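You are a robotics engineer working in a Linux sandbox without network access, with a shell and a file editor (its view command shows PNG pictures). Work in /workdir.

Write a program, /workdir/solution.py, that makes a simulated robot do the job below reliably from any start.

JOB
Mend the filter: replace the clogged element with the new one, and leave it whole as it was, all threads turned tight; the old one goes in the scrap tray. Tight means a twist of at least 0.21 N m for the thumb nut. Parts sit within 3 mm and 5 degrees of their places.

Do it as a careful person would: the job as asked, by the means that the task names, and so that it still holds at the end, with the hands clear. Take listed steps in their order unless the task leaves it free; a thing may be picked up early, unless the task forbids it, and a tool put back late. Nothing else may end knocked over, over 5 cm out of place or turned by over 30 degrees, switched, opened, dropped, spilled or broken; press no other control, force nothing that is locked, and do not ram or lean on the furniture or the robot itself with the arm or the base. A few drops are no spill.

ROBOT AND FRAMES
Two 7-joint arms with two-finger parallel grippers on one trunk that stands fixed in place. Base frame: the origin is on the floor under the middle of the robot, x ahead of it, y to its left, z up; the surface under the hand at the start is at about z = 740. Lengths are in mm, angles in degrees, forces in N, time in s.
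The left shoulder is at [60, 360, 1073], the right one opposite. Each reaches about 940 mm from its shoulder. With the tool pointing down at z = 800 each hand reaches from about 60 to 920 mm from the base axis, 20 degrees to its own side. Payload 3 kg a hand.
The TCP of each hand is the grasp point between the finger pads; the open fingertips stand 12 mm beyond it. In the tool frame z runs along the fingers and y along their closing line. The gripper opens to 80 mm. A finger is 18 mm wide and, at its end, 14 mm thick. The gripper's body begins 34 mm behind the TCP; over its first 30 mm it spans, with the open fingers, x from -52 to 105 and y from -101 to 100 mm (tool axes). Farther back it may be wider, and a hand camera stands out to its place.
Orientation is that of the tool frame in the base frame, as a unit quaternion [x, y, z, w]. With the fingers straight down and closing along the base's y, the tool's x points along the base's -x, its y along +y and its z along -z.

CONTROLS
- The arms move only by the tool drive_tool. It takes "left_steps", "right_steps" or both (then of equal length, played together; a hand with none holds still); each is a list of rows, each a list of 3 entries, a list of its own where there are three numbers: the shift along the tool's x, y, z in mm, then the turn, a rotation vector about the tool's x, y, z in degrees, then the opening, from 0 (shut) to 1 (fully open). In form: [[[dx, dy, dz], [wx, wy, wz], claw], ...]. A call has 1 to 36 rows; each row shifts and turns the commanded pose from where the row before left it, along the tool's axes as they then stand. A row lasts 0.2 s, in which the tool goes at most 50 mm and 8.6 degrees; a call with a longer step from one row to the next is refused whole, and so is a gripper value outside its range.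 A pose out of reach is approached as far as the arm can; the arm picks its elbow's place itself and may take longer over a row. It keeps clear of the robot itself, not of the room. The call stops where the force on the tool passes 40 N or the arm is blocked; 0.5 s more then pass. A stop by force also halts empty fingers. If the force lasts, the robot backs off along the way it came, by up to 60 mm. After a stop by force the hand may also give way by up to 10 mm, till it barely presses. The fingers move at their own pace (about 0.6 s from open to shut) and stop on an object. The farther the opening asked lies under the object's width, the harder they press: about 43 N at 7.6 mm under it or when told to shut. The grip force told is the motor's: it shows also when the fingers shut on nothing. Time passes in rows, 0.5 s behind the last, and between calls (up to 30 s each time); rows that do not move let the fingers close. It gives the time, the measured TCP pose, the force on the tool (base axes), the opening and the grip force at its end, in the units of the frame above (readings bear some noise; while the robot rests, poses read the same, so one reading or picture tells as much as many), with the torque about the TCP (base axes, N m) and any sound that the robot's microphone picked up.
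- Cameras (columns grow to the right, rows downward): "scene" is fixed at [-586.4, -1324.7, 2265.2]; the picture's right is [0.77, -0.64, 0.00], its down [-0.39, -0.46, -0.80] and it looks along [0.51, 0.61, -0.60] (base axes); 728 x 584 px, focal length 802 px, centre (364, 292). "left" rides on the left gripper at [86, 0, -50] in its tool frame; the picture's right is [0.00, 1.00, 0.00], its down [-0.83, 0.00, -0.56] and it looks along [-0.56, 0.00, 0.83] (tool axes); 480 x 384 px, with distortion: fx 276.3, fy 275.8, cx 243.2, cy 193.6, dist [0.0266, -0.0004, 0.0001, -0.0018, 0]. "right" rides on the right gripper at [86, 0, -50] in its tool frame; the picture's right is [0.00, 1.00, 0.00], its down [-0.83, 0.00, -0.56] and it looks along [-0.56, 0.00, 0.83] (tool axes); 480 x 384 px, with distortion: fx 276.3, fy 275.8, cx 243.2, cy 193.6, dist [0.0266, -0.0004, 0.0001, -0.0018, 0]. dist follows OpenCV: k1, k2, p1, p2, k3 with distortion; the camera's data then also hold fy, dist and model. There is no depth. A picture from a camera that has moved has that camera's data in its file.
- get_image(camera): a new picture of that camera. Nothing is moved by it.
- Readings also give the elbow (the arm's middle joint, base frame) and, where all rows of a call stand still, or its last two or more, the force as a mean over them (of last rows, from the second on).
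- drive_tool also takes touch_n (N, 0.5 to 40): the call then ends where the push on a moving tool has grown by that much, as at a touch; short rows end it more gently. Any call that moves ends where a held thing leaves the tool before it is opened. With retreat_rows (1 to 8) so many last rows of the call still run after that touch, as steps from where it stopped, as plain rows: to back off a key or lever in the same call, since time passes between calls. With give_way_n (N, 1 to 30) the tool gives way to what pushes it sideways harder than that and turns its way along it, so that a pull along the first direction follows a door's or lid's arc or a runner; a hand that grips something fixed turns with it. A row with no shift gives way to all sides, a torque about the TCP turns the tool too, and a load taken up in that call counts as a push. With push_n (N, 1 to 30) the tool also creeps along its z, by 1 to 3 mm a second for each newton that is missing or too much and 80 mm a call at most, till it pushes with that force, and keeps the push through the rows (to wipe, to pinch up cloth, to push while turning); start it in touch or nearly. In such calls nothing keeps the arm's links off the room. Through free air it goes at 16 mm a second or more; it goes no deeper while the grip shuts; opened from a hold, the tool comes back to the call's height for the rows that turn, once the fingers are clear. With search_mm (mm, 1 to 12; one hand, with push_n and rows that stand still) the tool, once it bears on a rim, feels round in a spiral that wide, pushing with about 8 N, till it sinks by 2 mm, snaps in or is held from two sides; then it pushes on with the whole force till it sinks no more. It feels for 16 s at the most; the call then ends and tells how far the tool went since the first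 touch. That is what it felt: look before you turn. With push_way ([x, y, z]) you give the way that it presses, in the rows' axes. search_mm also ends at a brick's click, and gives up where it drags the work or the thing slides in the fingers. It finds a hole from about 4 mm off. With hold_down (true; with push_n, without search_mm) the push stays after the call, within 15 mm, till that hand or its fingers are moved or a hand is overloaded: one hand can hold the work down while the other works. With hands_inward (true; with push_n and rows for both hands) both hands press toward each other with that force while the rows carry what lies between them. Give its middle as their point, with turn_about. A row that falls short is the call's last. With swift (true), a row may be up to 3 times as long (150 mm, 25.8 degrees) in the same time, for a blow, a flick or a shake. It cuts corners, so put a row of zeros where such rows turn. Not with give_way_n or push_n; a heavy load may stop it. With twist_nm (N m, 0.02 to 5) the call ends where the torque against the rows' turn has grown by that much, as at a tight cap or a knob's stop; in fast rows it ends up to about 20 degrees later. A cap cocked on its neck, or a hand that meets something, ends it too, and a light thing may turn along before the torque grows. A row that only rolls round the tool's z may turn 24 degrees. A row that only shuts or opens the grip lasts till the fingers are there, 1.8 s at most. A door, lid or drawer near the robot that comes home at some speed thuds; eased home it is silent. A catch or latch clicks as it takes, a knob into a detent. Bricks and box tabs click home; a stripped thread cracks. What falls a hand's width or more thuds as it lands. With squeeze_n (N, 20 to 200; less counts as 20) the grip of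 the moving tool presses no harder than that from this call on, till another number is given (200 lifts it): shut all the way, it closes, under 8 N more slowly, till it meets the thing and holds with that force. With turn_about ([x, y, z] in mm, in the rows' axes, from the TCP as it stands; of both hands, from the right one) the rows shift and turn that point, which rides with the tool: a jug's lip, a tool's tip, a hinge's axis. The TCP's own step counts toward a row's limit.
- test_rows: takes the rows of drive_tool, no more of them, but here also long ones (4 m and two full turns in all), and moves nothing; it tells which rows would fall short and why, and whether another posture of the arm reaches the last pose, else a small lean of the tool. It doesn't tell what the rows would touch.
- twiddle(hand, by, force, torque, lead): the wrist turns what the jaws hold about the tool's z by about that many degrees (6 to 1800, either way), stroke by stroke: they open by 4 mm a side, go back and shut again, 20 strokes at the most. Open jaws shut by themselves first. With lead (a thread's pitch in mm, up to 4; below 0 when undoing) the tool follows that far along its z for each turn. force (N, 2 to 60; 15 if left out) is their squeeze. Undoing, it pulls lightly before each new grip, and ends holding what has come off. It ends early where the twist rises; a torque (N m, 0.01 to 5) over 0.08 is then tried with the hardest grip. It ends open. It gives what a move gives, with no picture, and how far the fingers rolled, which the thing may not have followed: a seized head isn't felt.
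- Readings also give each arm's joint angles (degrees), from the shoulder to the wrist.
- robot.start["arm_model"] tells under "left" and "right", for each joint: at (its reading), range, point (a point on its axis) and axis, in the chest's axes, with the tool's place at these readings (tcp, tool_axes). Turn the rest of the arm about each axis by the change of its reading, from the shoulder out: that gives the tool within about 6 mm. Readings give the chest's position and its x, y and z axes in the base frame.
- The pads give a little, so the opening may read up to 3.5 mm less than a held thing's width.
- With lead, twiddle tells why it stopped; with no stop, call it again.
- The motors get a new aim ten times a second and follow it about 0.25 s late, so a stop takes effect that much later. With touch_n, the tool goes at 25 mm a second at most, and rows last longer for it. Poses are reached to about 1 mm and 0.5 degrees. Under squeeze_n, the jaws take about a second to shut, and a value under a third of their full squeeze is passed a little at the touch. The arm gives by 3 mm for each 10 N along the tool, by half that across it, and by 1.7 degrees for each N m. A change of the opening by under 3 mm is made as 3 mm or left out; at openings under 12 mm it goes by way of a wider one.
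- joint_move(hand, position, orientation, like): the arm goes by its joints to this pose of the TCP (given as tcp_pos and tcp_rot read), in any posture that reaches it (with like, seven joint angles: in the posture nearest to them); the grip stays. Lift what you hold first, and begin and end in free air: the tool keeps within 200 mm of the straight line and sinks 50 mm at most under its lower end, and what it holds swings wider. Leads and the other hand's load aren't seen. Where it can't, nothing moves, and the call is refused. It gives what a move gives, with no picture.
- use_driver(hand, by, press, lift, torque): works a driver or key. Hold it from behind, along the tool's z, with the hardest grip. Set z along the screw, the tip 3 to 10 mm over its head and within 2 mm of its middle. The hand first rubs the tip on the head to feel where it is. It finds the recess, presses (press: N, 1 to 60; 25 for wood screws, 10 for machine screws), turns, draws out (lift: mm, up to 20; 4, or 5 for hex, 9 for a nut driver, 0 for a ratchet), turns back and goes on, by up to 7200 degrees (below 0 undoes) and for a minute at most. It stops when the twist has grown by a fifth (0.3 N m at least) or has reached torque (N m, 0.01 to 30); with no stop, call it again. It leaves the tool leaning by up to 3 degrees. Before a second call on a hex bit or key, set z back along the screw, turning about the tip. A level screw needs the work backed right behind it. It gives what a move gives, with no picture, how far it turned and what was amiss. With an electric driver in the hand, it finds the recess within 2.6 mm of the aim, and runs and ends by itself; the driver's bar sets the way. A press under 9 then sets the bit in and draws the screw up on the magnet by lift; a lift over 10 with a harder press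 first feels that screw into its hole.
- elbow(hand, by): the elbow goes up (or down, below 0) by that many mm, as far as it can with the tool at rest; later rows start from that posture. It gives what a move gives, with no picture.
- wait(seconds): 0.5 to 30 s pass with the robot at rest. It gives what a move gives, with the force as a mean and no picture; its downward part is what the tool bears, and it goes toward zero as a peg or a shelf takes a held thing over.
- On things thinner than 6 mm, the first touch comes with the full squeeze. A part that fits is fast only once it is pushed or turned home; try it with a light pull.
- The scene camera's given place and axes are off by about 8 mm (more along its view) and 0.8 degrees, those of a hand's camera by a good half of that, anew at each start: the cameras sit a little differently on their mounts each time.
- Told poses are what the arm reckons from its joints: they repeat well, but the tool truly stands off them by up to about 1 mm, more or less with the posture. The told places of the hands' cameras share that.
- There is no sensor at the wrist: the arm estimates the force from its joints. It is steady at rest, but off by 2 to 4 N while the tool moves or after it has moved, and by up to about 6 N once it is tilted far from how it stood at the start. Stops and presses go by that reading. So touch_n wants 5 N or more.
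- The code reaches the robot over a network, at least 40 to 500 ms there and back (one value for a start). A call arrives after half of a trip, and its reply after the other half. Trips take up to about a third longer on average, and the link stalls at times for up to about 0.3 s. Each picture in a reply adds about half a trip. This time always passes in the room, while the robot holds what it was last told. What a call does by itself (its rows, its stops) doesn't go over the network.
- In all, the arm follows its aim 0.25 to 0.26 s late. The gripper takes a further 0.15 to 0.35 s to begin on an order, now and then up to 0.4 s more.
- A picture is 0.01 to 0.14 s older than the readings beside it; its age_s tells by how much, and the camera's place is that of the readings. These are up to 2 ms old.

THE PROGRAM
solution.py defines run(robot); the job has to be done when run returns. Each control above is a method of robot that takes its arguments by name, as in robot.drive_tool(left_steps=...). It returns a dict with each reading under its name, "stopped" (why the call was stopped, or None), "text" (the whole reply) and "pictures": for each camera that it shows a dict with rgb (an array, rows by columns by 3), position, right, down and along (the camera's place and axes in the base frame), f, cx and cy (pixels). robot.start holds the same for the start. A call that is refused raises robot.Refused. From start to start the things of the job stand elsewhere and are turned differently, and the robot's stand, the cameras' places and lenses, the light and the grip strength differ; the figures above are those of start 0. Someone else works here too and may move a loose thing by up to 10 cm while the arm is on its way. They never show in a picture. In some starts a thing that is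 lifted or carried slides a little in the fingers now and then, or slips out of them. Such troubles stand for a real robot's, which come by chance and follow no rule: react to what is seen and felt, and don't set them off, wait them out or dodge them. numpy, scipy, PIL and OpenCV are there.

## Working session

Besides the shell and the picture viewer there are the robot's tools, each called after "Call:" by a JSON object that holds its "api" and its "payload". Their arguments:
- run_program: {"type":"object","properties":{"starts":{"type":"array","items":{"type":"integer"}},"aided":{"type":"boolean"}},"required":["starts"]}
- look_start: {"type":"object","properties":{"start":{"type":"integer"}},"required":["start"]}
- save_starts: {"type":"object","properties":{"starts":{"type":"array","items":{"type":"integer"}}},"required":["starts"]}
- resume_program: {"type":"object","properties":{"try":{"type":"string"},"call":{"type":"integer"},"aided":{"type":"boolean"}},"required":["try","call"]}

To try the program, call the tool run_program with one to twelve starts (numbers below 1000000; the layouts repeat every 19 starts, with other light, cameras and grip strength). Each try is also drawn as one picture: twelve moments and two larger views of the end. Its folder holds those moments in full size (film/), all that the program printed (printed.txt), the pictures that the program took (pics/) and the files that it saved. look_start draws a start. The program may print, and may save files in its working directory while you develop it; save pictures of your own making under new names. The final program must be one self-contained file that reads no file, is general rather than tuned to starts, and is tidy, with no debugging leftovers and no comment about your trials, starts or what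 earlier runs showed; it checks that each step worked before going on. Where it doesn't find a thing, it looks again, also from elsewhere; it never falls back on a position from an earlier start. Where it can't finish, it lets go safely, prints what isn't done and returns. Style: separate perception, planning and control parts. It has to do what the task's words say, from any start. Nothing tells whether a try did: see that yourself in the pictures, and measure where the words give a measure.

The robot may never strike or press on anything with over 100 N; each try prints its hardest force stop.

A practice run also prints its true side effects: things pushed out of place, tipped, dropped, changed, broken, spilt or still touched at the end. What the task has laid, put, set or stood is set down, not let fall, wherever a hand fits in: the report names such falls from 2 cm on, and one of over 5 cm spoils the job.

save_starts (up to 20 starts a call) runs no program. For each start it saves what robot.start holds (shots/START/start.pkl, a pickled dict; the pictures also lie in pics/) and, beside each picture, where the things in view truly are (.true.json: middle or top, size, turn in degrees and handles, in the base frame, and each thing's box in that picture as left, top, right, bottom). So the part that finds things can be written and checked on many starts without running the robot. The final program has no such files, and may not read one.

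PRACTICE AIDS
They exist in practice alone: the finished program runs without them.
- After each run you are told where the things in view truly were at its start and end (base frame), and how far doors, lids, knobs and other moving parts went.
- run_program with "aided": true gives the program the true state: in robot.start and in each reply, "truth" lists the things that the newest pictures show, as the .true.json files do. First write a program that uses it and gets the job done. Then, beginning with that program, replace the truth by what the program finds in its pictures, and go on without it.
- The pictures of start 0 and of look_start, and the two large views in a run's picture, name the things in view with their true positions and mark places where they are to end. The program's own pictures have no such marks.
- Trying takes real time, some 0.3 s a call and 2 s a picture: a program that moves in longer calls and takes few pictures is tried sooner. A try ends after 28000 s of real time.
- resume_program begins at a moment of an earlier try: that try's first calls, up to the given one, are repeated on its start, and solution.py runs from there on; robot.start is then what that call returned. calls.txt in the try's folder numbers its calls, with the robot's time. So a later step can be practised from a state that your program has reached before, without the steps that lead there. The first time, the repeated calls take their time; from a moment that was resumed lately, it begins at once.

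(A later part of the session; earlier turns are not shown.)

```bash
cd /workdir; cat src/a_base.py src/b_see.py
```

```text
"""Replace the clogged element of a vacuum filter with one arm and its hand camera.

Lengths are in mm, angles in degrees, places in the base frame. The parts of this file:
things (shapes), perception (outline fits), planning (reach and clearance), control (moves)
and the job itself.
"""
from dataclasses import dataclass, field

import cv2
import numpy as np
from scipy.optimize import least_squares
from scipy.spatial.transform import Rotation

UP = np.array([0.0, 0.0, 1.0])


def turn(axis, degrees):
    return Rotation.from_rotvec(np.radians(degrees) * np.eye(3)["xyz".index(axis)]).as_matrix()


def unit(v):
    return v / np.maximum(np.linalg.norm(v, axis=-1, keepdims=True), 1e-9)


def gap_xy(a, b):
    return float(np.hypot(a[0] - b[0], a[1] - b[1]))


@dataclass
class Pose:
    """The frame of a thing (origin in the middle of its foot, z along its axis) or of the tool."""
    at: np.ndarray
    axes: np.ndarray = field(default_factory=lambda: np.eye(3))
    score: float = 0.0

    def __matmul__(self, other):
        return Pose(self.place(other.at), self.axes @ other.axes, other.score)

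    def inverse(self):
        return Pose(-self.axes.T @ self.at, self.axes.T)

    def place(self, points):
        return np.asarray(points, float) @ self.axes.T + self.at

    @property
    def lean(self):
        return float(np.degrees(np.arccos(np.clip(self.axes[2, 2], -1, 1))))


# ----------------------------------------------------------------------------- things

@dataclass
class Piece:
    """A convex prism of one tint, or (hollow) the mouths of a bore."""
    ring: np.ndarray
    low: float
    high: float
    tint: str
    hollow: bool = False


def circle(radius, count=32):
    angles = np.arange(count) * 2 * np.pi / count
    return radius * np.c_[np.cos(angles), np.sin(angles)]


def rectangle(width, depth, count=12):
    corners = np.array([[1, -1], [1, 1], [-1, 1], [-1, -1], [1, -1]]) * [width / 2, depth / 2]
    share = (np.arange(count)[:, None] + 0.5) / count
    return np.vstack([a + (b - a) * share for a, b in zip(corners, corners[1:])])


@dataclass(eq=False)
class Thing:
    name: str
    pieces: list
    rests: tuple = ((0, 0),)    # how it can rest on a top: lean of its axis, height of its origin
    yaws: range = range(0, 360, 12)
    seat: float = 0.0           # height of its foot over the bench in the whole filter
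    grip: float = 0.0           # height of the TCP over its foot
    width: float = 0.0          # what the jaws close on
    tilts: tuple = (0, 20, 35)  # tilts of the hand to take it with; the first serves at the rod
    rod_tilts: tuple = (-50, 50)    # from which tilt to which the hand keeps off the rod
    play: float = 0.3           # how far it can stand off the rod's axis

    @property
    def height(self):
        return max(piece.high for piece in self.pieces)

    @property
    def radius(self):
        return max(np.linalg.norm(piece.ring, axis=1).max() for piece in self.pieces)


def element(name):
    return Thing(name, [Piece(circle(26.8), 0, 70, "dark"), Piece(circle(11.5, 16), 0, 70, "light", True)],
                 rests=((0, 0), (90, 27)), seat=47, grip=55, width=53,
                 tilts=(45, 55, 20, 0), rod_tilts=(41, 75), play=8)


NUT_HOLE = Piece(circle(3, 16), 0, 16, "blue", True)
NUT = Thing("thumb nut", [Piece(circle(14.4), 0, 16, "blue"), NUT_HOLE],
            rests=((0, 0), (90, 14.5)), seat=160, grip=15, width=30)
COVER = Thing("cover", [Piece(circle(14.8), 103, 120, "dark"), Piece(circle(39), 0, 98, "clear"),
                        Piece(circle(3.3, 16), 103, 120, "light", True)],
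              rests=((0, 0), (91, 40.5)), seat=40, grip=117, width=30)
RETAINER = Thing("retainer", [Piece(circle(22.4), 0, 5, "orange"), Piece(circle(10, 16), 10, 21, "orange"),
                              Piece(circle(3.3, 16), 0, 21, "orange", True)],
                 rests=((0, 0), (126, 21), (180, 21)), seat=117, grip=22, width=21)
OLD, NEW = element("clogged element"), element("new element")
TRAY = Thing("scrap tray", [Piece(rectangle(140, 110), 0, 35, "red")], yaws=range(0, 180, 10))
LEAFLET = Thing("leaflet", [Piece(rectangle(297, 420, 16), 0, 1, "cream")], rests=((-63, 132),),
                yaws=range(-48, 49, 6))
ROD_TIP = 170.0
TRAY_FLOOR = 4.0


# ------------------------------------------------------------------------- perception

class View:
    """A picture of the hand camera, with the camera's place and maps of each tint."""

    def __init__(self, picture, tool, opening, mount, white=None):
        self.picture, self.tool, self.opening = picture, tool, opening
        self.told = Pose(np.array(picture["position"], float),
                         np.array([picture["right"], picture["down"], picture["along"]], float).T)
        self.white = np.median(picture["rgb"].reshape(-1, 3), axis=0) + 1.0
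        self.remount(mount, white)

    def remount(self, mount, white=None):
        self.camera = self.told @ mount
        self.white = self.white if white is None else white
        self.maps = {}

    def project(self, points):
        local = (points - self.camera.at) @ self.camera.axes
        depth = np.where(local[..., 2] > 5, local[..., 2], np.nan)
        x, y = local[..., 0] / depth, local[..., 1] / depth
        pic = self.picture
        k1, k2, p1, p2, k3 = pic.get("dist", (0,) * 5)
        r2 = x * x + y * y
        gain = np.where(r2 < 4, 1 + r2 * (k1 + r2 * (k2 + r2 * k3)), np.nan)
        u = x * gain + 2 * p1 * x * y + p2 * (r2 + 2 * x * x)
        v = y * gain + 2 * p2 * x * y + p1 * (r2 + 2 * y * y)
        return np.stack([pic["f"] * u + pic["cx"], pic.get("fy", pic["f"]) * v + pic["cy"]], axis=-1)

    def fingers(self):
        mask = np.zeros(self.picture["rgb"].shape[:2], np.uint8)
        half = self.opening / 2
        for side in (-1, 1):
            corners = [[x, side * (half + y), z] for x in (-10, 10)
                       for y, z in ((-1, 12), (15, 12), (-1, -20), (26, -20))]
            outline = np.nan_to_num(self.project(self.tool.place(corners))).astype(np.int32)
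            cv2.fillConvexPoly(mask, cv2.convexHull(outline), 1)
        return mask > 0

    def tint(self, name, blur):
        """How much each pixel has of a tint, in steps of a clear edge; NaN on the fingers."""
        if (name, blur) not in self.maps:
            rgb = cv2.GaussianBlur(self.picture["rgb"].astype(np.float32) + 1, (0, 0), blur) / self.white
            r, g, b = np.moveaxis(rgb, 2, 0)
            values = {
                "blue": lambda: np.maximum(b - r, 0) / 0.2,
                "orange": lambda: np.maximum(np.minimum(r - 1.5 * g + 0.5 * b, 2 * (g - b)), 0) / 0.12,
                "red": lambda: np.maximum(r - g, 0) / 0.15,
                "dark": lambda: -np.log(rgb.max(axis=2)) / 0.3,
                "light": lambda: np.log(rgb.max(axis=2)) / 0.2,
                "clear": lambda: np.clip(np.log(b / r), -0.05, 0.2) / 0.06,
                "cream": lambda: np.clip(np.log(r / b), -0.02, 0.12) / 0.03,
            }[name]()
            self.maps[name, blur] = np.where(self.fingers(), np.nan, values).astype(np.float32)
        return self.maps[name, blur]

    def sample(self, name, pixels, blur=0.7):
        flat = np.nan_to_num(pixels, nan=-9).astype(np.float32).reshape(-1, 2)
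        rows = np.resize(flat, (len(flat) // 1024 + 1, 1024, 2))
        values = cv2.remap(self.tint(name, blur), rows, None, cv2.INTER_LINEAR, borderValue=np.nan)
        return values.ravel()[:len(flat)].reshape(pixels.shape[:-1])


def outline(piece, at, axes, view):
    """Points on a piece's outline for many poses: places, outward normals and weights."""
    eye = np.einsum("hji,hj->hi", axes, view.camera.at - at)[:, None]
    count, ring = len(at), piece.ring
    along = unit(np.roll(ring, -1, axis=0) - np.roll(ring, 1, axis=0))
    facing = ((eye[..., :2] - ring) * np.c_[along[:, 1], -along[:, 0]]).sum(axis=-1) > 0
    points, tangents, shown = [], [], []
    for z, face in ((piece.high, eye[..., 2] > piece.high), (piece.low, eye[..., 2] < piece.low)):
        points.append(np.broadcast_to(np.c_[ring, np.full(len(ring), z)], (count, len(ring), 3)))
        tangents.append(np.c_[along, np.zeros(len(ring))])
        shown.append(np.broadcast_to(face, facing.shape) if piece.hollow else facing != face)
    if not piece.hollow:
        heights = np.arange(piece.low + 3, piece.high, 6.0)
        for shift in (-1, 1):
            flank = ring[np.argmax(facing & ~np.roll(facing, shift, axis=1), axis=1)]
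            points.append(np.c_[flank, np.zeros(count)][:, None] + heights[:, None] * UP)
            tangents.append(np.tile(UP, (len(heights), 1)))
            shown.append(np.repeat(facing.any(axis=1)[:, None], len(heights), axis=1))
    points = np.concatenate(points, axis=1)
    normals = np.cross(np.vstack(tangents), unit(points - eye))
    weights = np.concatenate(shown, axis=1) * np.linalg.norm(normals, axis=-1)
    inner = points * UP if piece.hollow else UP * (piece.low + piece.high) / 2
    outward = np.sign((normals * (points - inner)).sum(axis=-1, keepdims=True))
    normals = unit(normals) * (-outward if piece.hollow else outward)
    into_base = axes.transpose(0, 2, 1)
    return points @ into_base + at[:, None], normals @ into_base, weights


def contrast(view, piece, points, normals, offsets, span):
    """The fall of the piece's tint across its outline, at each offset along the normals."""
    pixels = view.project(points)
    per_mm = view.project(points + normals) - pixels
    half = np.maximum(span, 1.2 / np.maximum(np.linalg.norm(per_mm, axis=-1), 1e-6))[..., None]
    inner, outer = (view.sample(piece.tint, pixels[..., None, :] + per_mm[..., None, :] * shift[..., None],
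                                1.5 if span > 2.5 else 0.7) for shift in (offsets - half, offsets + half))
    return inner - outer


def agreement(pieces, at, axes, views, span):
    """For many poses, how well the outlines lie on edges of their tint: 1 at best."""
    found, seen, whole = np.zeros((3, len(at)))
    for view in views:
        for piece in pieces:
            points, normals, weights = outline(piece, at, axes, view)
            fall = contrast(view, piece, points, normals, np.zeros(1), span)[..., 0]
            found += (weights * np.tanh(np.nan_to_num(fall))).sum(axis=1)
            seen += (weights * np.isfinite(fall)).sum(axis=1)
            whole += weights.sum(axis=1) / len(views)
    return found / np.maximum(seen, 0.5 * whole + 1e-6)


def refine(pieces, pose, views, slack, reaches, frame=np.eye(3), pivot=0.0):
    """Draw a pose onto the nearest edges. slack: how far it may shift and turn in the frame's axes."""
    into_frame = np.kron(np.eye(2), frame.T)
    stiffness = into_frame.T @ np.diag(1 / np.r_[slack[:3], np.radians(slack[3:])] ** 2) @ into_frame
    moved = np.zeros(6)
    for reach in reaches:
        centre, offsets = pose.place(UP * pivot), np.linspace(-reach, reach, 17)
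        rows, misses, trusts = [], [], []
        for view in views:
            for piece in pieces:
                points, normals, weights = (a[0] for a in outline(piece, pose.at[None], pose.axes[None], view))
                fall = contrast(view, piece, points, normals, offsets, reach / 4)
                fall = np.where(np.isfinite(fall).all(axis=1, keepdims=True), fall, 0)
                peak = np.maximum(fall.max(axis=1), 1e-6)
                top = np.maximum(fall - 0.7 * peak[:, None], 0) + 1e-12
                rows.append(np.c_[normals, np.cross(points - centre, normals)])
                misses.append(top @ offsets / top.sum(axis=1))
                trusts.append(weights * np.tanh(peak) ** 2)
        rows, misses, trusts = np.vstack(rows), np.concatenate(misses), np.concatenate(trusts)
        step = np.zeros(6)
        for _ in range(4):
            weighted = rows.T * trusts / (1 + ((misses - rows @ step) / (reach / 3)) ** 2)
            step = np.linalg.solve(weighted @ rows + stiffness, weighted @ misses - stiffness @ moved)
        moved += step
        spin = Rotation.from_rotvec(step[3:]).as_matrix()
        pose = Pose(centre + step[:3] + spin @ (pose.at - centre), spin @ pose.axes)
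    pose.score = float(agreement(pieces, pose.at[None], pose.axes[None], views, reaches[-1] / 2)[0])
    return pose


def best_few(thing, at, axes, views, span, count=3):
    """The best of many trial poses, none close to a better one."""
    scores = np.concatenate([agreement(thing.pieces, at[i:i + 1000], axes[i:i + 1000], views, span)
                             for i in range(0, len(at), 1000)] + [[]])
    chosen = []
    while len(chosen) < count and len(scores) and scores.max() > 0.1:
        i = int(scores.argmax())
        chosen.append(Pose(at[i], axes[i], scores[i]))
        scores[np.linalg.norm(at - at[i], axis=1) < 3 * span] = -1
    return chosen


def grid(centre, half, step):
    ranges = [c + step * np.arange(-(h // step), h // step + 1) for c, h in zip(centre, half)]
    return np.stack(np.meshgrid(*ranges), axis=-1).reshape(-1, len(centre))


def tinted(thing, at, axes, views):
    """Which trial poses have the thing's own tint at its middle, in half of the views that show it."""
    piece = thing.pieces[0]
    middles = at + axes[:, :, 2] * (piece.low + piece.high) / 2
    values = np.array([view.sample(piece.tint, view.project(middles), 2.5) for view in views])
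    return (values > 0.5).sum(axis=0) >= np.maximum(np.isfinite(values).sum(axis=0) / 2, 1)


def resting_poses(thing, views, centre, half, rests=None, step=5.0):
    """Fits of a thing that rests on the level of centre, within half of it; best first."""
    spots, fits = grid(centre, (*half, 0), step), []
    for lean, height in rests or thing.rests:
        round_about = lean % 180 == 0 and thing is not TRAY
        turns = np.array([turn("z", yaw) @ turn("y", lean) for yaw in ([0] if round_about else thing.yaws)])
        axes = np.repeat(turns, len(spots), axis=0)
        middle = (thing.pieces[0].low + thing.pieces[0].high) / 2
        at = np.tile(spots, (len(turns), 1)) + UP * height - axes[:, :, 2] * middle * [1, 1, 0]
        keep = tinted(thing, at, axes, views)
        slack = (30, 30, 0.1, 0.1, 0.1, 20) if lean % 180 == 0 else (30, 30, 0.3, 1, 1, 20)
        fits += [refine(thing.pieces, trial, views, slack, np.geomspace(1.5 * step, 0.3 * step, 5), pivot=middle)
                 for trial in best_few(thing, at[keep], axes[keep], views, 0.8 * step)]
    return sorted(fits, key=lambda fit: -fit.score)


def spatial_poses(thing, views, centre, half, upright=False, step=6.0):
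    """Fits of a thing anywhere in a box, from two views or more; best first."""
    middle = (thing.pieces[0].low + thing.pieces[0].high) / 2
    spots = grid(centre, half, step)
    values = np.array([view.sample(thing.pieces[0].tint, view.project(spots), 2.5) for view in views])
    votes = (values > 0.5).sum(axis=0)
    spots = spots[votes >= np.maximum(2, 0.6 * np.isfinite(values).sum(axis=0))]
    turns = np.array([turn("z", yaw) @ turn("y", lean) for lean in ([0] if upright else range(0, 181, 20))
                      for yaw in np.arange(0, 360, 22 / max(np.sin(np.radians(lean)), 0.05))])
    axes = np.repeat(turns, len(spots), axis=0)
    at = np.tile(spots, (len(turns), 1)) - axes[:, :, 2] * middle
    keep = np.random.default_rng(0).permutation(len(at))[:12000]
    slack = (30, 30, 30) + ((0.1,) * 3 if upright else (30,) * 3)
    fits = [refine(thing.pieces, trial, views, slack, np.geomspace(2 * step, 1.5, 7), pivot=middle)
            for trial in best_few(thing, at[keep], axes[keep], views, step, count=6)]
    return sorted(fits, key=lambda fit: -fit.score)


def pose_on_rod(thing, views, rod):
    """The best fit of a thing that stands around the rod, seated or higher."""
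    heights = np.arange(thing.seat - 2, ROD_TIP + 2, 2.0)
    at, axes = rod + heights[:, None] * UP, np.tile(np.eye(3), (len(heights), 1, 1))
    slack = (thing.play, thing.play, 1 if thing.play > 1 else 4, 0.1, 0.1, 0.1)
    fits = [refine(thing.pieces, trial, views, slack, (5, 3, 2, 1.5))
            for trial in best_few(thing, at, axes, views, 2.0)]
    return sorted(fits, key=lambda fit: -fit.score)


def pose_in_hand(thing, held, view):
    """A held thing's pose in the tool's frame: the one believed, unless the picture shows another."""
    believed = view.tool @ held
    pivot = float(believed.inverse().place(view.tool.at)[2])
    near = refine(thing.pieces, believed, [view], (1, 0.5, 1, 0.2, 0.5, 0.2), (3, 2, 1.5), view.tool.axes, pivot)
    trials = [view.tool @ Pose(shift, turn("y", tilt)) @ held
              for shift in grid(np.zeros(3), (16, 0, 16), 4) for tilt in range(-30, 31, 10)]
    at, axes = np.array([t.at for t in trials]), np.array([t.axes for t in trials])
    fits = [refine(thing.pieces, trial, [view], (5, 1, 5, 0.3, 6, 0.3), (5, 3, 2, 2, 1.5), view.tool.axes, pivot)
            for trial in best_few(thing, at, axes, [view], 3.0)]
    best = max(fits + [near], key=lambda fit: fit.score)
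    shifted = np.linalg.norm(best.place(UP * pivot) - believed.place(UP * pivot)) > 4.5
    turned = best.axes[:, 2] @ believed.axes[:, 2] < np.cos(np.radians(3.5))
    if (shifted or turned) and best.score > max(0.3, near.score + 0.08):
        return view.tool.inverse() @ best
    return Pose(held.at, held.axes, near.score)


def sight_of_hole(view, nut):
    """The direction, in the camera's axes, to the middle of the nut's hole; None if unclear."""
    for fit in resting_poses(NUT, [view], nut, (27, 27), NUT.rests[:1], step=3)[:1]:
        fit = refine(NUT.pieces, fit, [view], (5, 5, 5, 0.1, 0.1, 0.1), (3, 2))
        hole = refine([NUT_HOLE], fit, [view], (3, 3, 0.1, 0.1, 0.1, 0.1), (2.5, 1.5, 1.2))
        if fit.score > 0.4 and hole.score > 0.45:
            return unit(view.camera.inverse().place(hole.place(UP * NUT.height)))
    return None


def solve_mount(sightings, nut):
    """From sights of the nut's hole: the camera's error on its mount, the nut's foot, the misfit."""
    def mount(x):
        return Pose(x[3:6], Rotation.from_rotvec(np.radians(x[6:])).as_matrix())

    def misfits(x):
        return np.concatenate([np.cross((view.told @ mount(x)).inverse().place(x[:3] + UP * NUT.height), sight)
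                               for view, sight in sightings])

    x = least_squares(lambda x: np.r_[misfits(x) / 0.25, x[3:6] / 5, x[6:] / 0.5],
                      np.r_[nut, np.zeros(6)], loss="soft_l1").x
    return mount(x), x[:3], float(np.sqrt(np.mean(misfits(x) ** 2)))


def bench_colour(views, rod):
    points = np.vstack([np.c_[circle(radius), np.zeros(32)] for radius in (120, 160, 200)]) + rod
    colours = []
    for view in views:
        pixels = np.nan_to_num(view.project(points), nan=-1).astype(int)
        rgb = view.picture["rgb"]
        pixels = pixels[((pixels >= 0) & (pixels < rgb.shape[1::-1])).all(axis=1)]
        colours.append(rgb[pixels[:, 1], pixels[:, 0]])
    return np.median(np.vstack(colours), axis=0) + 1.0


def bare_bench(views, spots, radius):
    """Which spots lie, in some view, amid plain bench."""
    disc = np.vstack([np.c_[circle(r, 24), np.zeros(24)] for r in np.linspace(0, radius, 6)])
    bare = np.zeros(len(spots), bool)
    for view in views:
        pixels = view.project(spots[:, None] + disc)
        light, hue = view.sample("light", pixels, 2.5), view.sample("clear", pixels, 2.5)
        bare |= (np.ptp(light, axis=1) < 1.2) & (np.ptp(hue, axis=1) < 0.9) & (light.min(axis=1) > -2.5)
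    return bare
```

```bash
cd /workdir; cat src/c_plan.py src/d_ctl.py
```

```text
# --------------------------------------------------------------------------- planning

TOOL_DOWN = np.diag([-1.0, 1.0, -1.0])
ROLL_RANGE = (-185, 95)     # hand's yaw against its bearing from the shoulder, within the last joint's range
HAND_BOXES = np.array([[[-52, -102, -110], [34, 102, -34]],
                       [[34, -36, -110], [107, 36, -34]],
                       [[34, -36, -110], [126, 36, -52]],
                       [[-60, -60, -290], [60, 60, -110]]], float)
FILTER_BASE = Thing("filter base", [Piece(circle(74, 64), 0, 28, "dark"), Piece(circle(45), 28, 47, "dark")])
ROD = Thing("rod", [Piece(circle(3, 4), 47, ROD_TIP, "light")])


@dataclass
class Aim:
    """A place for the TCP. The hand leans by tilt toward the bearing yaw, its camera uppermost."""
    at: np.ndarray
    yaw: float
    tilt: float = 0.0

    @property
    def pose(self):
        return Pose(self.at, turn("z", self.yaw) @ TOOL_DOWN @ turn("y", self.tilt))

    def shifted(self, by):
        return Aim(self.at + by, self.yaw, self.tilt)

    def at_least(self, height):
        return self.shifted(UP * max(0, height - self.at[2]))

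    def steps_to(self, other, length, angle):
        swing = np.hypot(other.yaw - self.yaw, other.tilt - self.tilt)
        count = int(np.ceil(max(np.linalg.norm(other.at - self.at) / length, swing / angle, 1)))
        return [Aim(self.at + (other.at - self.at) * s, self.yaw + (other.yaw - self.yaw) * s,
                    self.tilt + (other.tilt - self.tilt) * s) for s in np.arange(1, count + 1) / count]


def steps_through(aims, length, angle):
    return [step for a, b in zip(aims, aims[1:]) for step in a.steps_to(b, length, angle)]


class Chain:
    """The arm's joints: tells whether it can follow a path with room left in every joint."""

    def __init__(self, model, chest):
        self.rest, self.limits = np.array(model["at"]), np.array(model["range"])
        self.points, self.axes = chest.place(model["point"]), unit(np.array(model["axis"]) @ chest.axes.T)
        self.tool = chest @ Pose(np.array(model["tcp"]), np.array(model["tool_axes"]).T)

    def bearing(self, at):
        return float(np.degrees(np.arctan2(at[1] - self.points[0, 1], at[0] - self.points[0, 0])))

    def forward(self, joints):
        spins = Rotation.from_rotvec(self.axes * np.radians(joints - self.rest)[:, None]).as_matrix()
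        link, points, axes = Pose(np.zeros(3)), [], []
        for point, axis, spin in zip(self.points, self.axes, spins):
            points.append(link.place(point))
            axes.append(link.axes @ axis)
            link = link @ Pose(point - spin @ point, spin)
        return link @ self.tool, np.array(points), np.array(axes)

    def room(self, joints):
        return np.minimum(joints - self.limits[:, 0], self.limits[:, 1] - joints)

    def follow(self, joints, aims):
        """The places of the joints at each aim, or None where the arm would run into a limit."""
        least, places = np.minimum(self.room(joints) - 3, 10), []
        for aim in aims:
            goal = aim.pose
            for _ in range(3):
                tool, points, axes = self.forward(joints)
                miss = np.r_[(goal.at - tool.at) / 300, Rotation.from_matrix(goal.axes @ tool.axes.T).as_rotvec()]
                rates = np.vstack([np.cross(axes, tool.at - points).T / 300, axes.T])
                joints = joints + np.degrees(rates.T @ np.linalg.solve(rates @ rates.T + 1e-4 * np.eye(6), miss))
            if np.linalg.norm(miss) > 0.004 or (self.room(joints) < least).any():
                return None
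            places.append(points)
        return places


def surface(thing, pose):
    """Points on the surface of a thing."""
    points = []
    for piece in thing.pieces:
        if not piece.hollow:
            heights = np.linspace(piece.low, piece.high, int((piece.high - piece.low) / 10) + 2)
            shares = [] if thing is TRAY else np.arange(0, 1, 14 / np.abs(piece.ring).max())
            layers = [(1, z) for z in heights] + [(s, z) for s in shares for z in (piece.low, piece.high)]
            points += [np.c_[piece.ring * share, np.full(len(piece.ring), z)] for share, z in layers]
    return pose.place(np.vstack(points))


def finger_boxes(opening):
    half = opening / 2
    boxes = np.array([[[-9, half, -10], [9, half + 15, 12]], [[-11, half, -34], [11, half + 27, -10]]])
    return np.vstack([boxes, boxes * [1, -1, 1]])


def box_distance(points, boxes):
    beyond = np.abs(points[:, None] - boxes.mean(axis=1)) - np.abs(boxes[:, 1] - boxes[:, 0]) / 2
    distances = np.linalg.norm(np.maximum(beyond, 0), axis=-1) + np.minimum(beyond.max(axis=-1), 0)
    return float(distances.min(initial=99))


def lowest_corner(tool, boxes):
    return float(tool.at[2] + (boxes * tool.axes[2]).min(axis=1).sum(axis=1).min())


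def clearance(tool, opening, cloud, load=None):
    """The room between obstacle points and the hand, or the thing that it holds, less a margin."""
    local = tool.inverse().place(cloud)
    local = local[(np.abs(local - [0, 0, -90]) < [170, 150, 240]).all(axis=1)]
    room = min(box_distance(local, HAND_BOXES) - 6, 3 * (box_distance(local, finger_boxes(opening)) - 1))
    if load:
        thing, held = load
        own = held.inverse().place(local)
        beside = np.hypot(own[:, 0], own[:, 1]) - thing.radius
        beyond = np.abs(own[:, 2] - thing.height / 2) - thing.height / 2
        room = min(room, np.maximum(beside, beyond).min(initial=99) - 15)
    return room


class Scene:
    """Where the filter's rod meets the bench, and where each thing was last seen."""

    def __init__(self):
        self.rod = None
        self.places = {}

    @property
    def bench(self):
        return self.rod[2]

    def around_rod(self, thing):
        pose = self.places[thing]
        return gap_xy(pose.at, self.rod) < 10 and pose.lean < 15 and pose.at[2] < self.bench + ROD_TIP + 3

    def in_tray(self, thing):
        middle = self.places[TRAY].inverse().place(self.places[thing].place(UP * thing.height / 2))
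        return bool((np.abs(middle[:2]) < TRAY.pieces[0].ring.max(axis=0) - 12).all() and middle[2] < 45)

    def possible(self, thing, pose):
        """Whether a thing could be there: not inside another one, and not behind the leaflet."""
        middle = pose.place(UP * thing.height / 2)
        if middle[2] < self.bench + 40 and gap_xy(middle, self.rod) < 45 + min(thing.radius, thing.height / 2) - 5:
            return False
        if LEAFLET in self.places and thing is not LEAFLET:
            on_sheet = self.places[LEAFLET].inverse().place(middle)
            if on_sheet[2] < 5 and abs(on_sheet[1]) < LEAFLET.pieces[0].ring[:, 1].max():
                return False
        twin = self.places.get({OLD: NEW, NEW: OLD}.get(thing))
        return twin is None or np.linalg.norm(twin.place(UP * thing.height / 2) - middle) > 35

    def cloud(self, *without):
        """Points on everything that is known to be in the way."""
        if self.rod is None:
            return np.zeros((0, 3))
        things = {**self.places, FILTER_BASE: Pose(self.rod), ROD: Pose(self.rod)}
        return np.vstack([surface(thing, pose) for thing, pose in things.items() if thing not in without])


class Planner:
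    """Chooses poses of the hand and routes to them."""

    def __init__(self, chain, scene):
        self.chain, self.scene = chain, scene

    def yaws(self, at, only=None, rolls=ROLL_RANGE):
        low, high = self.chain.bearing(at) + np.array(rolls)
        if only is None:
            return np.arange(low, high + 1, 14)
        return [yaw for yaw in only + 360 * np.arange(-2, 3) if low - 8 <= yaw <= high + 8]

    def over_bench(self, aim, opening):
        tool, bench = aim.pose, self.scene.bench
        return lowest_corner(tool, HAND_BOXES) > bench + 5 and lowest_corner(tool, finger_boxes(opening)) > bench + 1

    def room(self, aim, opening, cloud):
        """The least clearance of the hand on its way straight down to an aim."""
        if self.scene.rod is not None and not self.over_bench(aim, opening):
            return -99
        return min(clearance(aim.shifted(UP * rise).pose, opening, cloud) for rise in (0, 40, 90))

    def ranked(self, aims, opening, cloud, yaw):
        """The aims where the hand fits in, roomy ones and those near the present yaw first."""
        costs = []
        for aim in aims:
            room = self.room(aim, opening, cloud)
            roll = aim.yaw - self.chain.bearing(aim.at)
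            cost = 0.1 * abs(aim.yaw - yaw) + 0.05 * abs(roll - np.mean(ROLL_RANGE)) - 2 * min(room, 12)
            costs.append(cost if room > -3 else np.inf)
        return [aims[i] for i in np.argsort(costs) if np.isfinite(costs[i])]

    def route(self, start, joints, goal, opening, load=None, then=None):
        """The lowest clear way to a goal (and on down to then) that the arm can follow, or None."""
        cloud = self.scene.cloud(load[0]) if load else self.scene.cloud()
        lowest = min(start.at[2], goal.at[2])
        for level in np.arange(lowest, max(start.at[2], goal.at[2], lowest + 300) + 1, 25):
            across = [start.at_least(level), goal.at_least(level)]
            if all(clearance(aim.pose, opening, cloud, load) > 4 for aim in steps_through(across, 20, 10)):
                way = [start, *across, goal]
                places = self.chain.follow(joints, steps_through(way + ([then] if then else []), 60, 15))
                return way[1:] if places and self.forearm_clear(places, cloud) else None
        return None

    def forearm_clear(self, places, cloud):
        if self.scene.rod is None:
            return True
        shares = np.array([0, 0.2, 0.4, 0.7])[:, None]
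        forearm = np.vstack([points[4] + (points[3] - points[4]) * shares for points in places])
        lowest = forearm[:, 2].min()
        gaps = np.linalg.norm(forearm[:, None] - cloud[cloud[:, 2] > lowest - 80], axis=-1)
        return lowest > self.scene.bench + 90 and gaps.min(initial=99) > 80

    def grasps(self, thing, pose, on_rod):
        """Groups of aims that take a thing, the handiest group first.

        A thing that lies is taken across its axis, so that tilting the hand stands it up."""
        point = pose.place(UP * grip_of(thing, pose)[0])
        if pose.lean < 6 or on_rod:
            floor = point[2] - 12
            groups = [[Aim(point, yaw, tilt) for yaw in self.yaws(point)]
                      for tilt in (thing.tilts[:1] if on_rod else thing.tilts)]
        else:
            floor = self.scene.bench + 2
            heading = np.degrees(np.arctan2(pose.axes[1, 2], pose.axes[0, 2]))
            ways = [None] if pose.lean > 174 else [heading, heading + 180]
            groups = [[Aim(point, yaw, tilt) for yaw in self.yaws(point, way)]
                      for way in ways for tilt in range(-25, 66, 10)]
            groups = sorted(filter(None, groups),
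                            key=lambda aims: abs(upright_tilt(aims[0].pose.inverse() @ pose) - thing.tilts[0]))
        return [[aim.shifted(UP * max(0, floor - lowest_corner(aim.pose, finger_boxes(0)))) for aim in aims]
                for aims in groups]

    def deliveries(self, thing, held, foot, tilt, rolls=ROLL_RANGE):
        return [aim_to_stand(thing, held, foot, yaw, tilt) for yaw in self.yaws(foot, rolls=rolls)]

    def parking(self, thing, views):
        """Bare spots of the bench beside the filter; first those that are near it and leave most room."""
        scene = self.scene
        spots = grid(scene.rod + [40, 220, 0], (100, 220, 0), 20)
        spots = spots[bare_bench(views, spots, thing.radius + 10)]
        reach = np.linalg.norm(spots[:, :2] - self.chain.points[0, :2], axis=1)
        costs = np.linalg.norm(spots - scene.rod, axis=1) + np.maximum(420 - reach, 0)
        for other, pose in {**scene.places, FILTER_BASE: Pose(scene.rod)}.items():
            if other is not thing:
                gaps = np.linalg.norm(spots[:, None, :2] - surface(other, pose)[:, :2], axis=-1).min(axis=1)
                gaps -= thing.radius
                wanted = 90 if thing is COVER and other is NEW else 55
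                costs += np.where(gaps < 25, np.inf, 4 * np.maximum(wanted - gaps, 0))
        return [spots[i] for i in np.argsort(costs) if np.isfinite(costs[i])]


def grip_of(thing, pose):
    """Where along its axis a thing is taken, and its width there."""
    if pose.lean > 30 and thing in (NUT, RETAINER):
        body = thing.pieces[0]
        return (body.low + body.high) / 2, 2 * thing.radius
    if pose.lean > 30 and thing is COVER:
        return thing.height - 6, thing.width
    return thing.grip, thing.width


def upright_tilt(held):
    """The tilt of the hand at which a held thing is upright."""
    return float(np.degrees(np.arctan2(held.axes[0, 2], -held.axes[2, 2])))


def centred(held):
    """A pose in the tool's frame as the shut jaws leave it: its axis midway between them."""
    return Pose(held.at * [1, 0, 1], turn("y", 180 - upright_tilt(held)), held.score)


def aim_to_stand(thing, held, foot, yaw, tilt):
    """The aim at which a held thing's middle is over a point, and its lowest edge on that level."""
    pose = Aim(np.zeros(3), yaw, tilt).pose @ held
    middle = pose.place(UP * thing.height / 2)
    return Aim(foot - [middle[0], middle[1], surface(thing, pose)[:, 2].min()], yaw, tilt)


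def aim_to_see(target, in_tool, yaw, tilt):
    """The aim at which a point lies at a given place in the tool's frame."""
    return Aim(target - Aim(np.zeros(3), yaw, tilt).pose.place(in_tool), yaw, tilt)


# ---------------------------------------------------------------------------- control

FULL_OPENING = 80.0


class Setback(Exception):
    """A step didn't work; a new look and another try may help."""


class Stuck(Exception):
    """The job can't be finished."""


class Arm:
    """Moves one hand and keeps its latest readings."""

    def __init__(self, robot, side):
        self.robot, self.side, self.reply = robot, side, robot.start
        chest = Pose(np.array(robot.start["chest position"]), np.array(robot.start["chest axes"]).T)
        self.chain = Chain(robot.start["arm_model"][side], chest)
        self.told = self.pose
        self.jaws = FULL_OPENING
        self.gripped = None

    def reading(self, name):
        return np.array(self.reply[f"{self.side}_{name}"], float)

    @property
    def pose(self):
        return Pose(self.reading("tcp_pos"), Rotation.from_quat(self.reading("tcp_rot")).as_matrix())

    @property
    def joints(self):
        return self.reading("joint angles")

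    @property
    def opening(self):
        return float(self.reading("opening"))

    @property
    def aim(self):
        axes = self.told.axes
        yaw = np.degrees(np.arctan2(-axes[0, 1], axes[1, 1]))
        yaw += 360 * round((self.joints[6] + self.chain.bearing(self.told.at) - yaw) / 360)
        return Aim(self.told.at, float(yaw), float(np.degrees(np.arctan2(axes[2, 0], -axes[2, 2]))))

    def call(self, control, **arguments):
        """Run a control; tell why it stopped, if it did."""
        try:
            self.reply = getattr(self.robot, control)(**arguments)
        except self.robot.Refused as refusal:
            raise Setback(f"{control} was refused: {refusal}") from refusal
        return self.reply["stopped"] or ""

    def drive(self, poses, **options):
        """Drive through poses, one a row. Tells why it stopped; raises where a held thing is gone."""
        for first in range(0, len(poses), 36):
            rows = []
            for pose in poses[first:first + 36]:
                step, self.told = self.told.inverse() @ pose, pose
                rows.append([step.at.tolist(), np.degrees(Rotation.from_matrix(step.axes).as_rotvec()).tolist(),
                             self.jaws / FULL_OPENING])
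            try:
                stop = self.call("drive_tool", **{f"{self.side}_steps": rows}, **options)
            except Setback:
                self.told = self.pose
                raise
            if not stop and "push_n" not in options and np.linalg.norm(self.pose.at - self.told.at) > 5:
                stop = "fell short"
            self.trust_readings(1.0 if stop or "push_n" in options else 0.25)
            if self.gripped and ("left the tool" in stop or self.opening < self.gripped - 7):
                self.gripped = None
                raise Setback("it slipped out of the fingers")
            if stop:
                return stop
        return ""

    def trust_readings(self, share):
        """Draw the pose that the arm is believed to be told toward the one that it reads."""
        off = self.told.inverse() @ self.pose
        spin = Rotation.from_rotvec(Rotation.from_matrix(off.axes).as_rotvec() * share).as_matrix()
        self.told = self.told @ Pose(off.at * share, spin)

    def travel(self, way, step=40.0):
        """Go through free air by way of some aims, with a pause at each corner."""
        poses, here = [], self.aim
        for aim in way:
            if np.linalg.norm(aim.at - here.at) + abs(aim.yaw - here.yaw) + abs(aim.tilt - here.tilt) > 0.3:
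                poses += poses[-1:] + [between.pose for between in here.steps_to(aim, step, 8)]
                here = aim
        stop = self.drive(poses)
        if stop:
            raise Setback(f"the hand didn't get through: {stop}")

    def feel(self, aim, force=7.0):
        """Go slowly toward an aim; tell whether the hand met something."""
        return bool(self.drive([step.pose for step in self.aim.steps_to(aim, 5, 2)], touch_n=force))

    def rise(self, by, step=25.0):
        self.travel([self.aim.shifted(UP * by)], step)

    def open(self, width=FULL_OPENING):
        self.jaws, self.gripped = min(width, FULL_OPENING), None
        self.drive([self.told] * 2)

    def close(self, width):
        """Shut the jaws; raise unless they stop at the expected width."""
        self.jaws, self.gripped = 0.0, None
        self.drive([self.told] * 2)
        if abs(self.opening - width) > 5:
            raise Setback(f"the jaws closed to {self.opening:.0f} mm, not {width:.0f}")
        self.gripped = self.opening

    def down_in_tool(self):
        return (-self.told.axes[2]).tolist()

    def feel_for_hole(self):
        self.drive([self.told] * 3, push_n=8, search_mm=5, push_way=self.down_in_tool())

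    def roll(self, by, step, **options):
        """Turn the upright hand clockwise as seen from above; tell whether the twist stopped it."""
        aim = self.aim
        rolled = aim.steps_to(Aim(aim.at, aim.yaw - by, aim.tilt), 1, step)
        return "torque" in self.drive([between.pose for between in rolled], **options)

    def twiddle(self, **arguments):
        """Turn a nut stroke by stroke; tell why it stopped."""
        stop = self.call("twiddle", hand=self.side, **arguments)
        self.trust_readings(1.0)
        holds = self.reading("grasp_force") > 5 and self.opening > 10
        self.jaws, self.gripped = (0.0, self.opening) if holds else (self.opening, None)
        return stop

    @property
    def contorted(self):
        return abs(self.joints[2]) > 50 or abs(self.joints[4]) > 70

    def straighten(self):
        """Bring the elbow back into the upright plane through the hand; needs free air around it."""
        aim, joints = self.aim, self.joints
        bearing = self.chain.bearing(aim.at)
        self.call("joint_move", hand=self.side, position=aim.at.tolist(),
                  orientation=Rotation.from_matrix(aim.pose.axes).as_quat().tolist(),
                  like=[-bearing, 0.0, 0.0, joints[3], 0.0, joints[5], aim.yaw - bearing])
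        self.trust_readings(1.0)

    def picture(self):
        return self.robot.get_image(camera=self.side)["pictures"][self.side]
```

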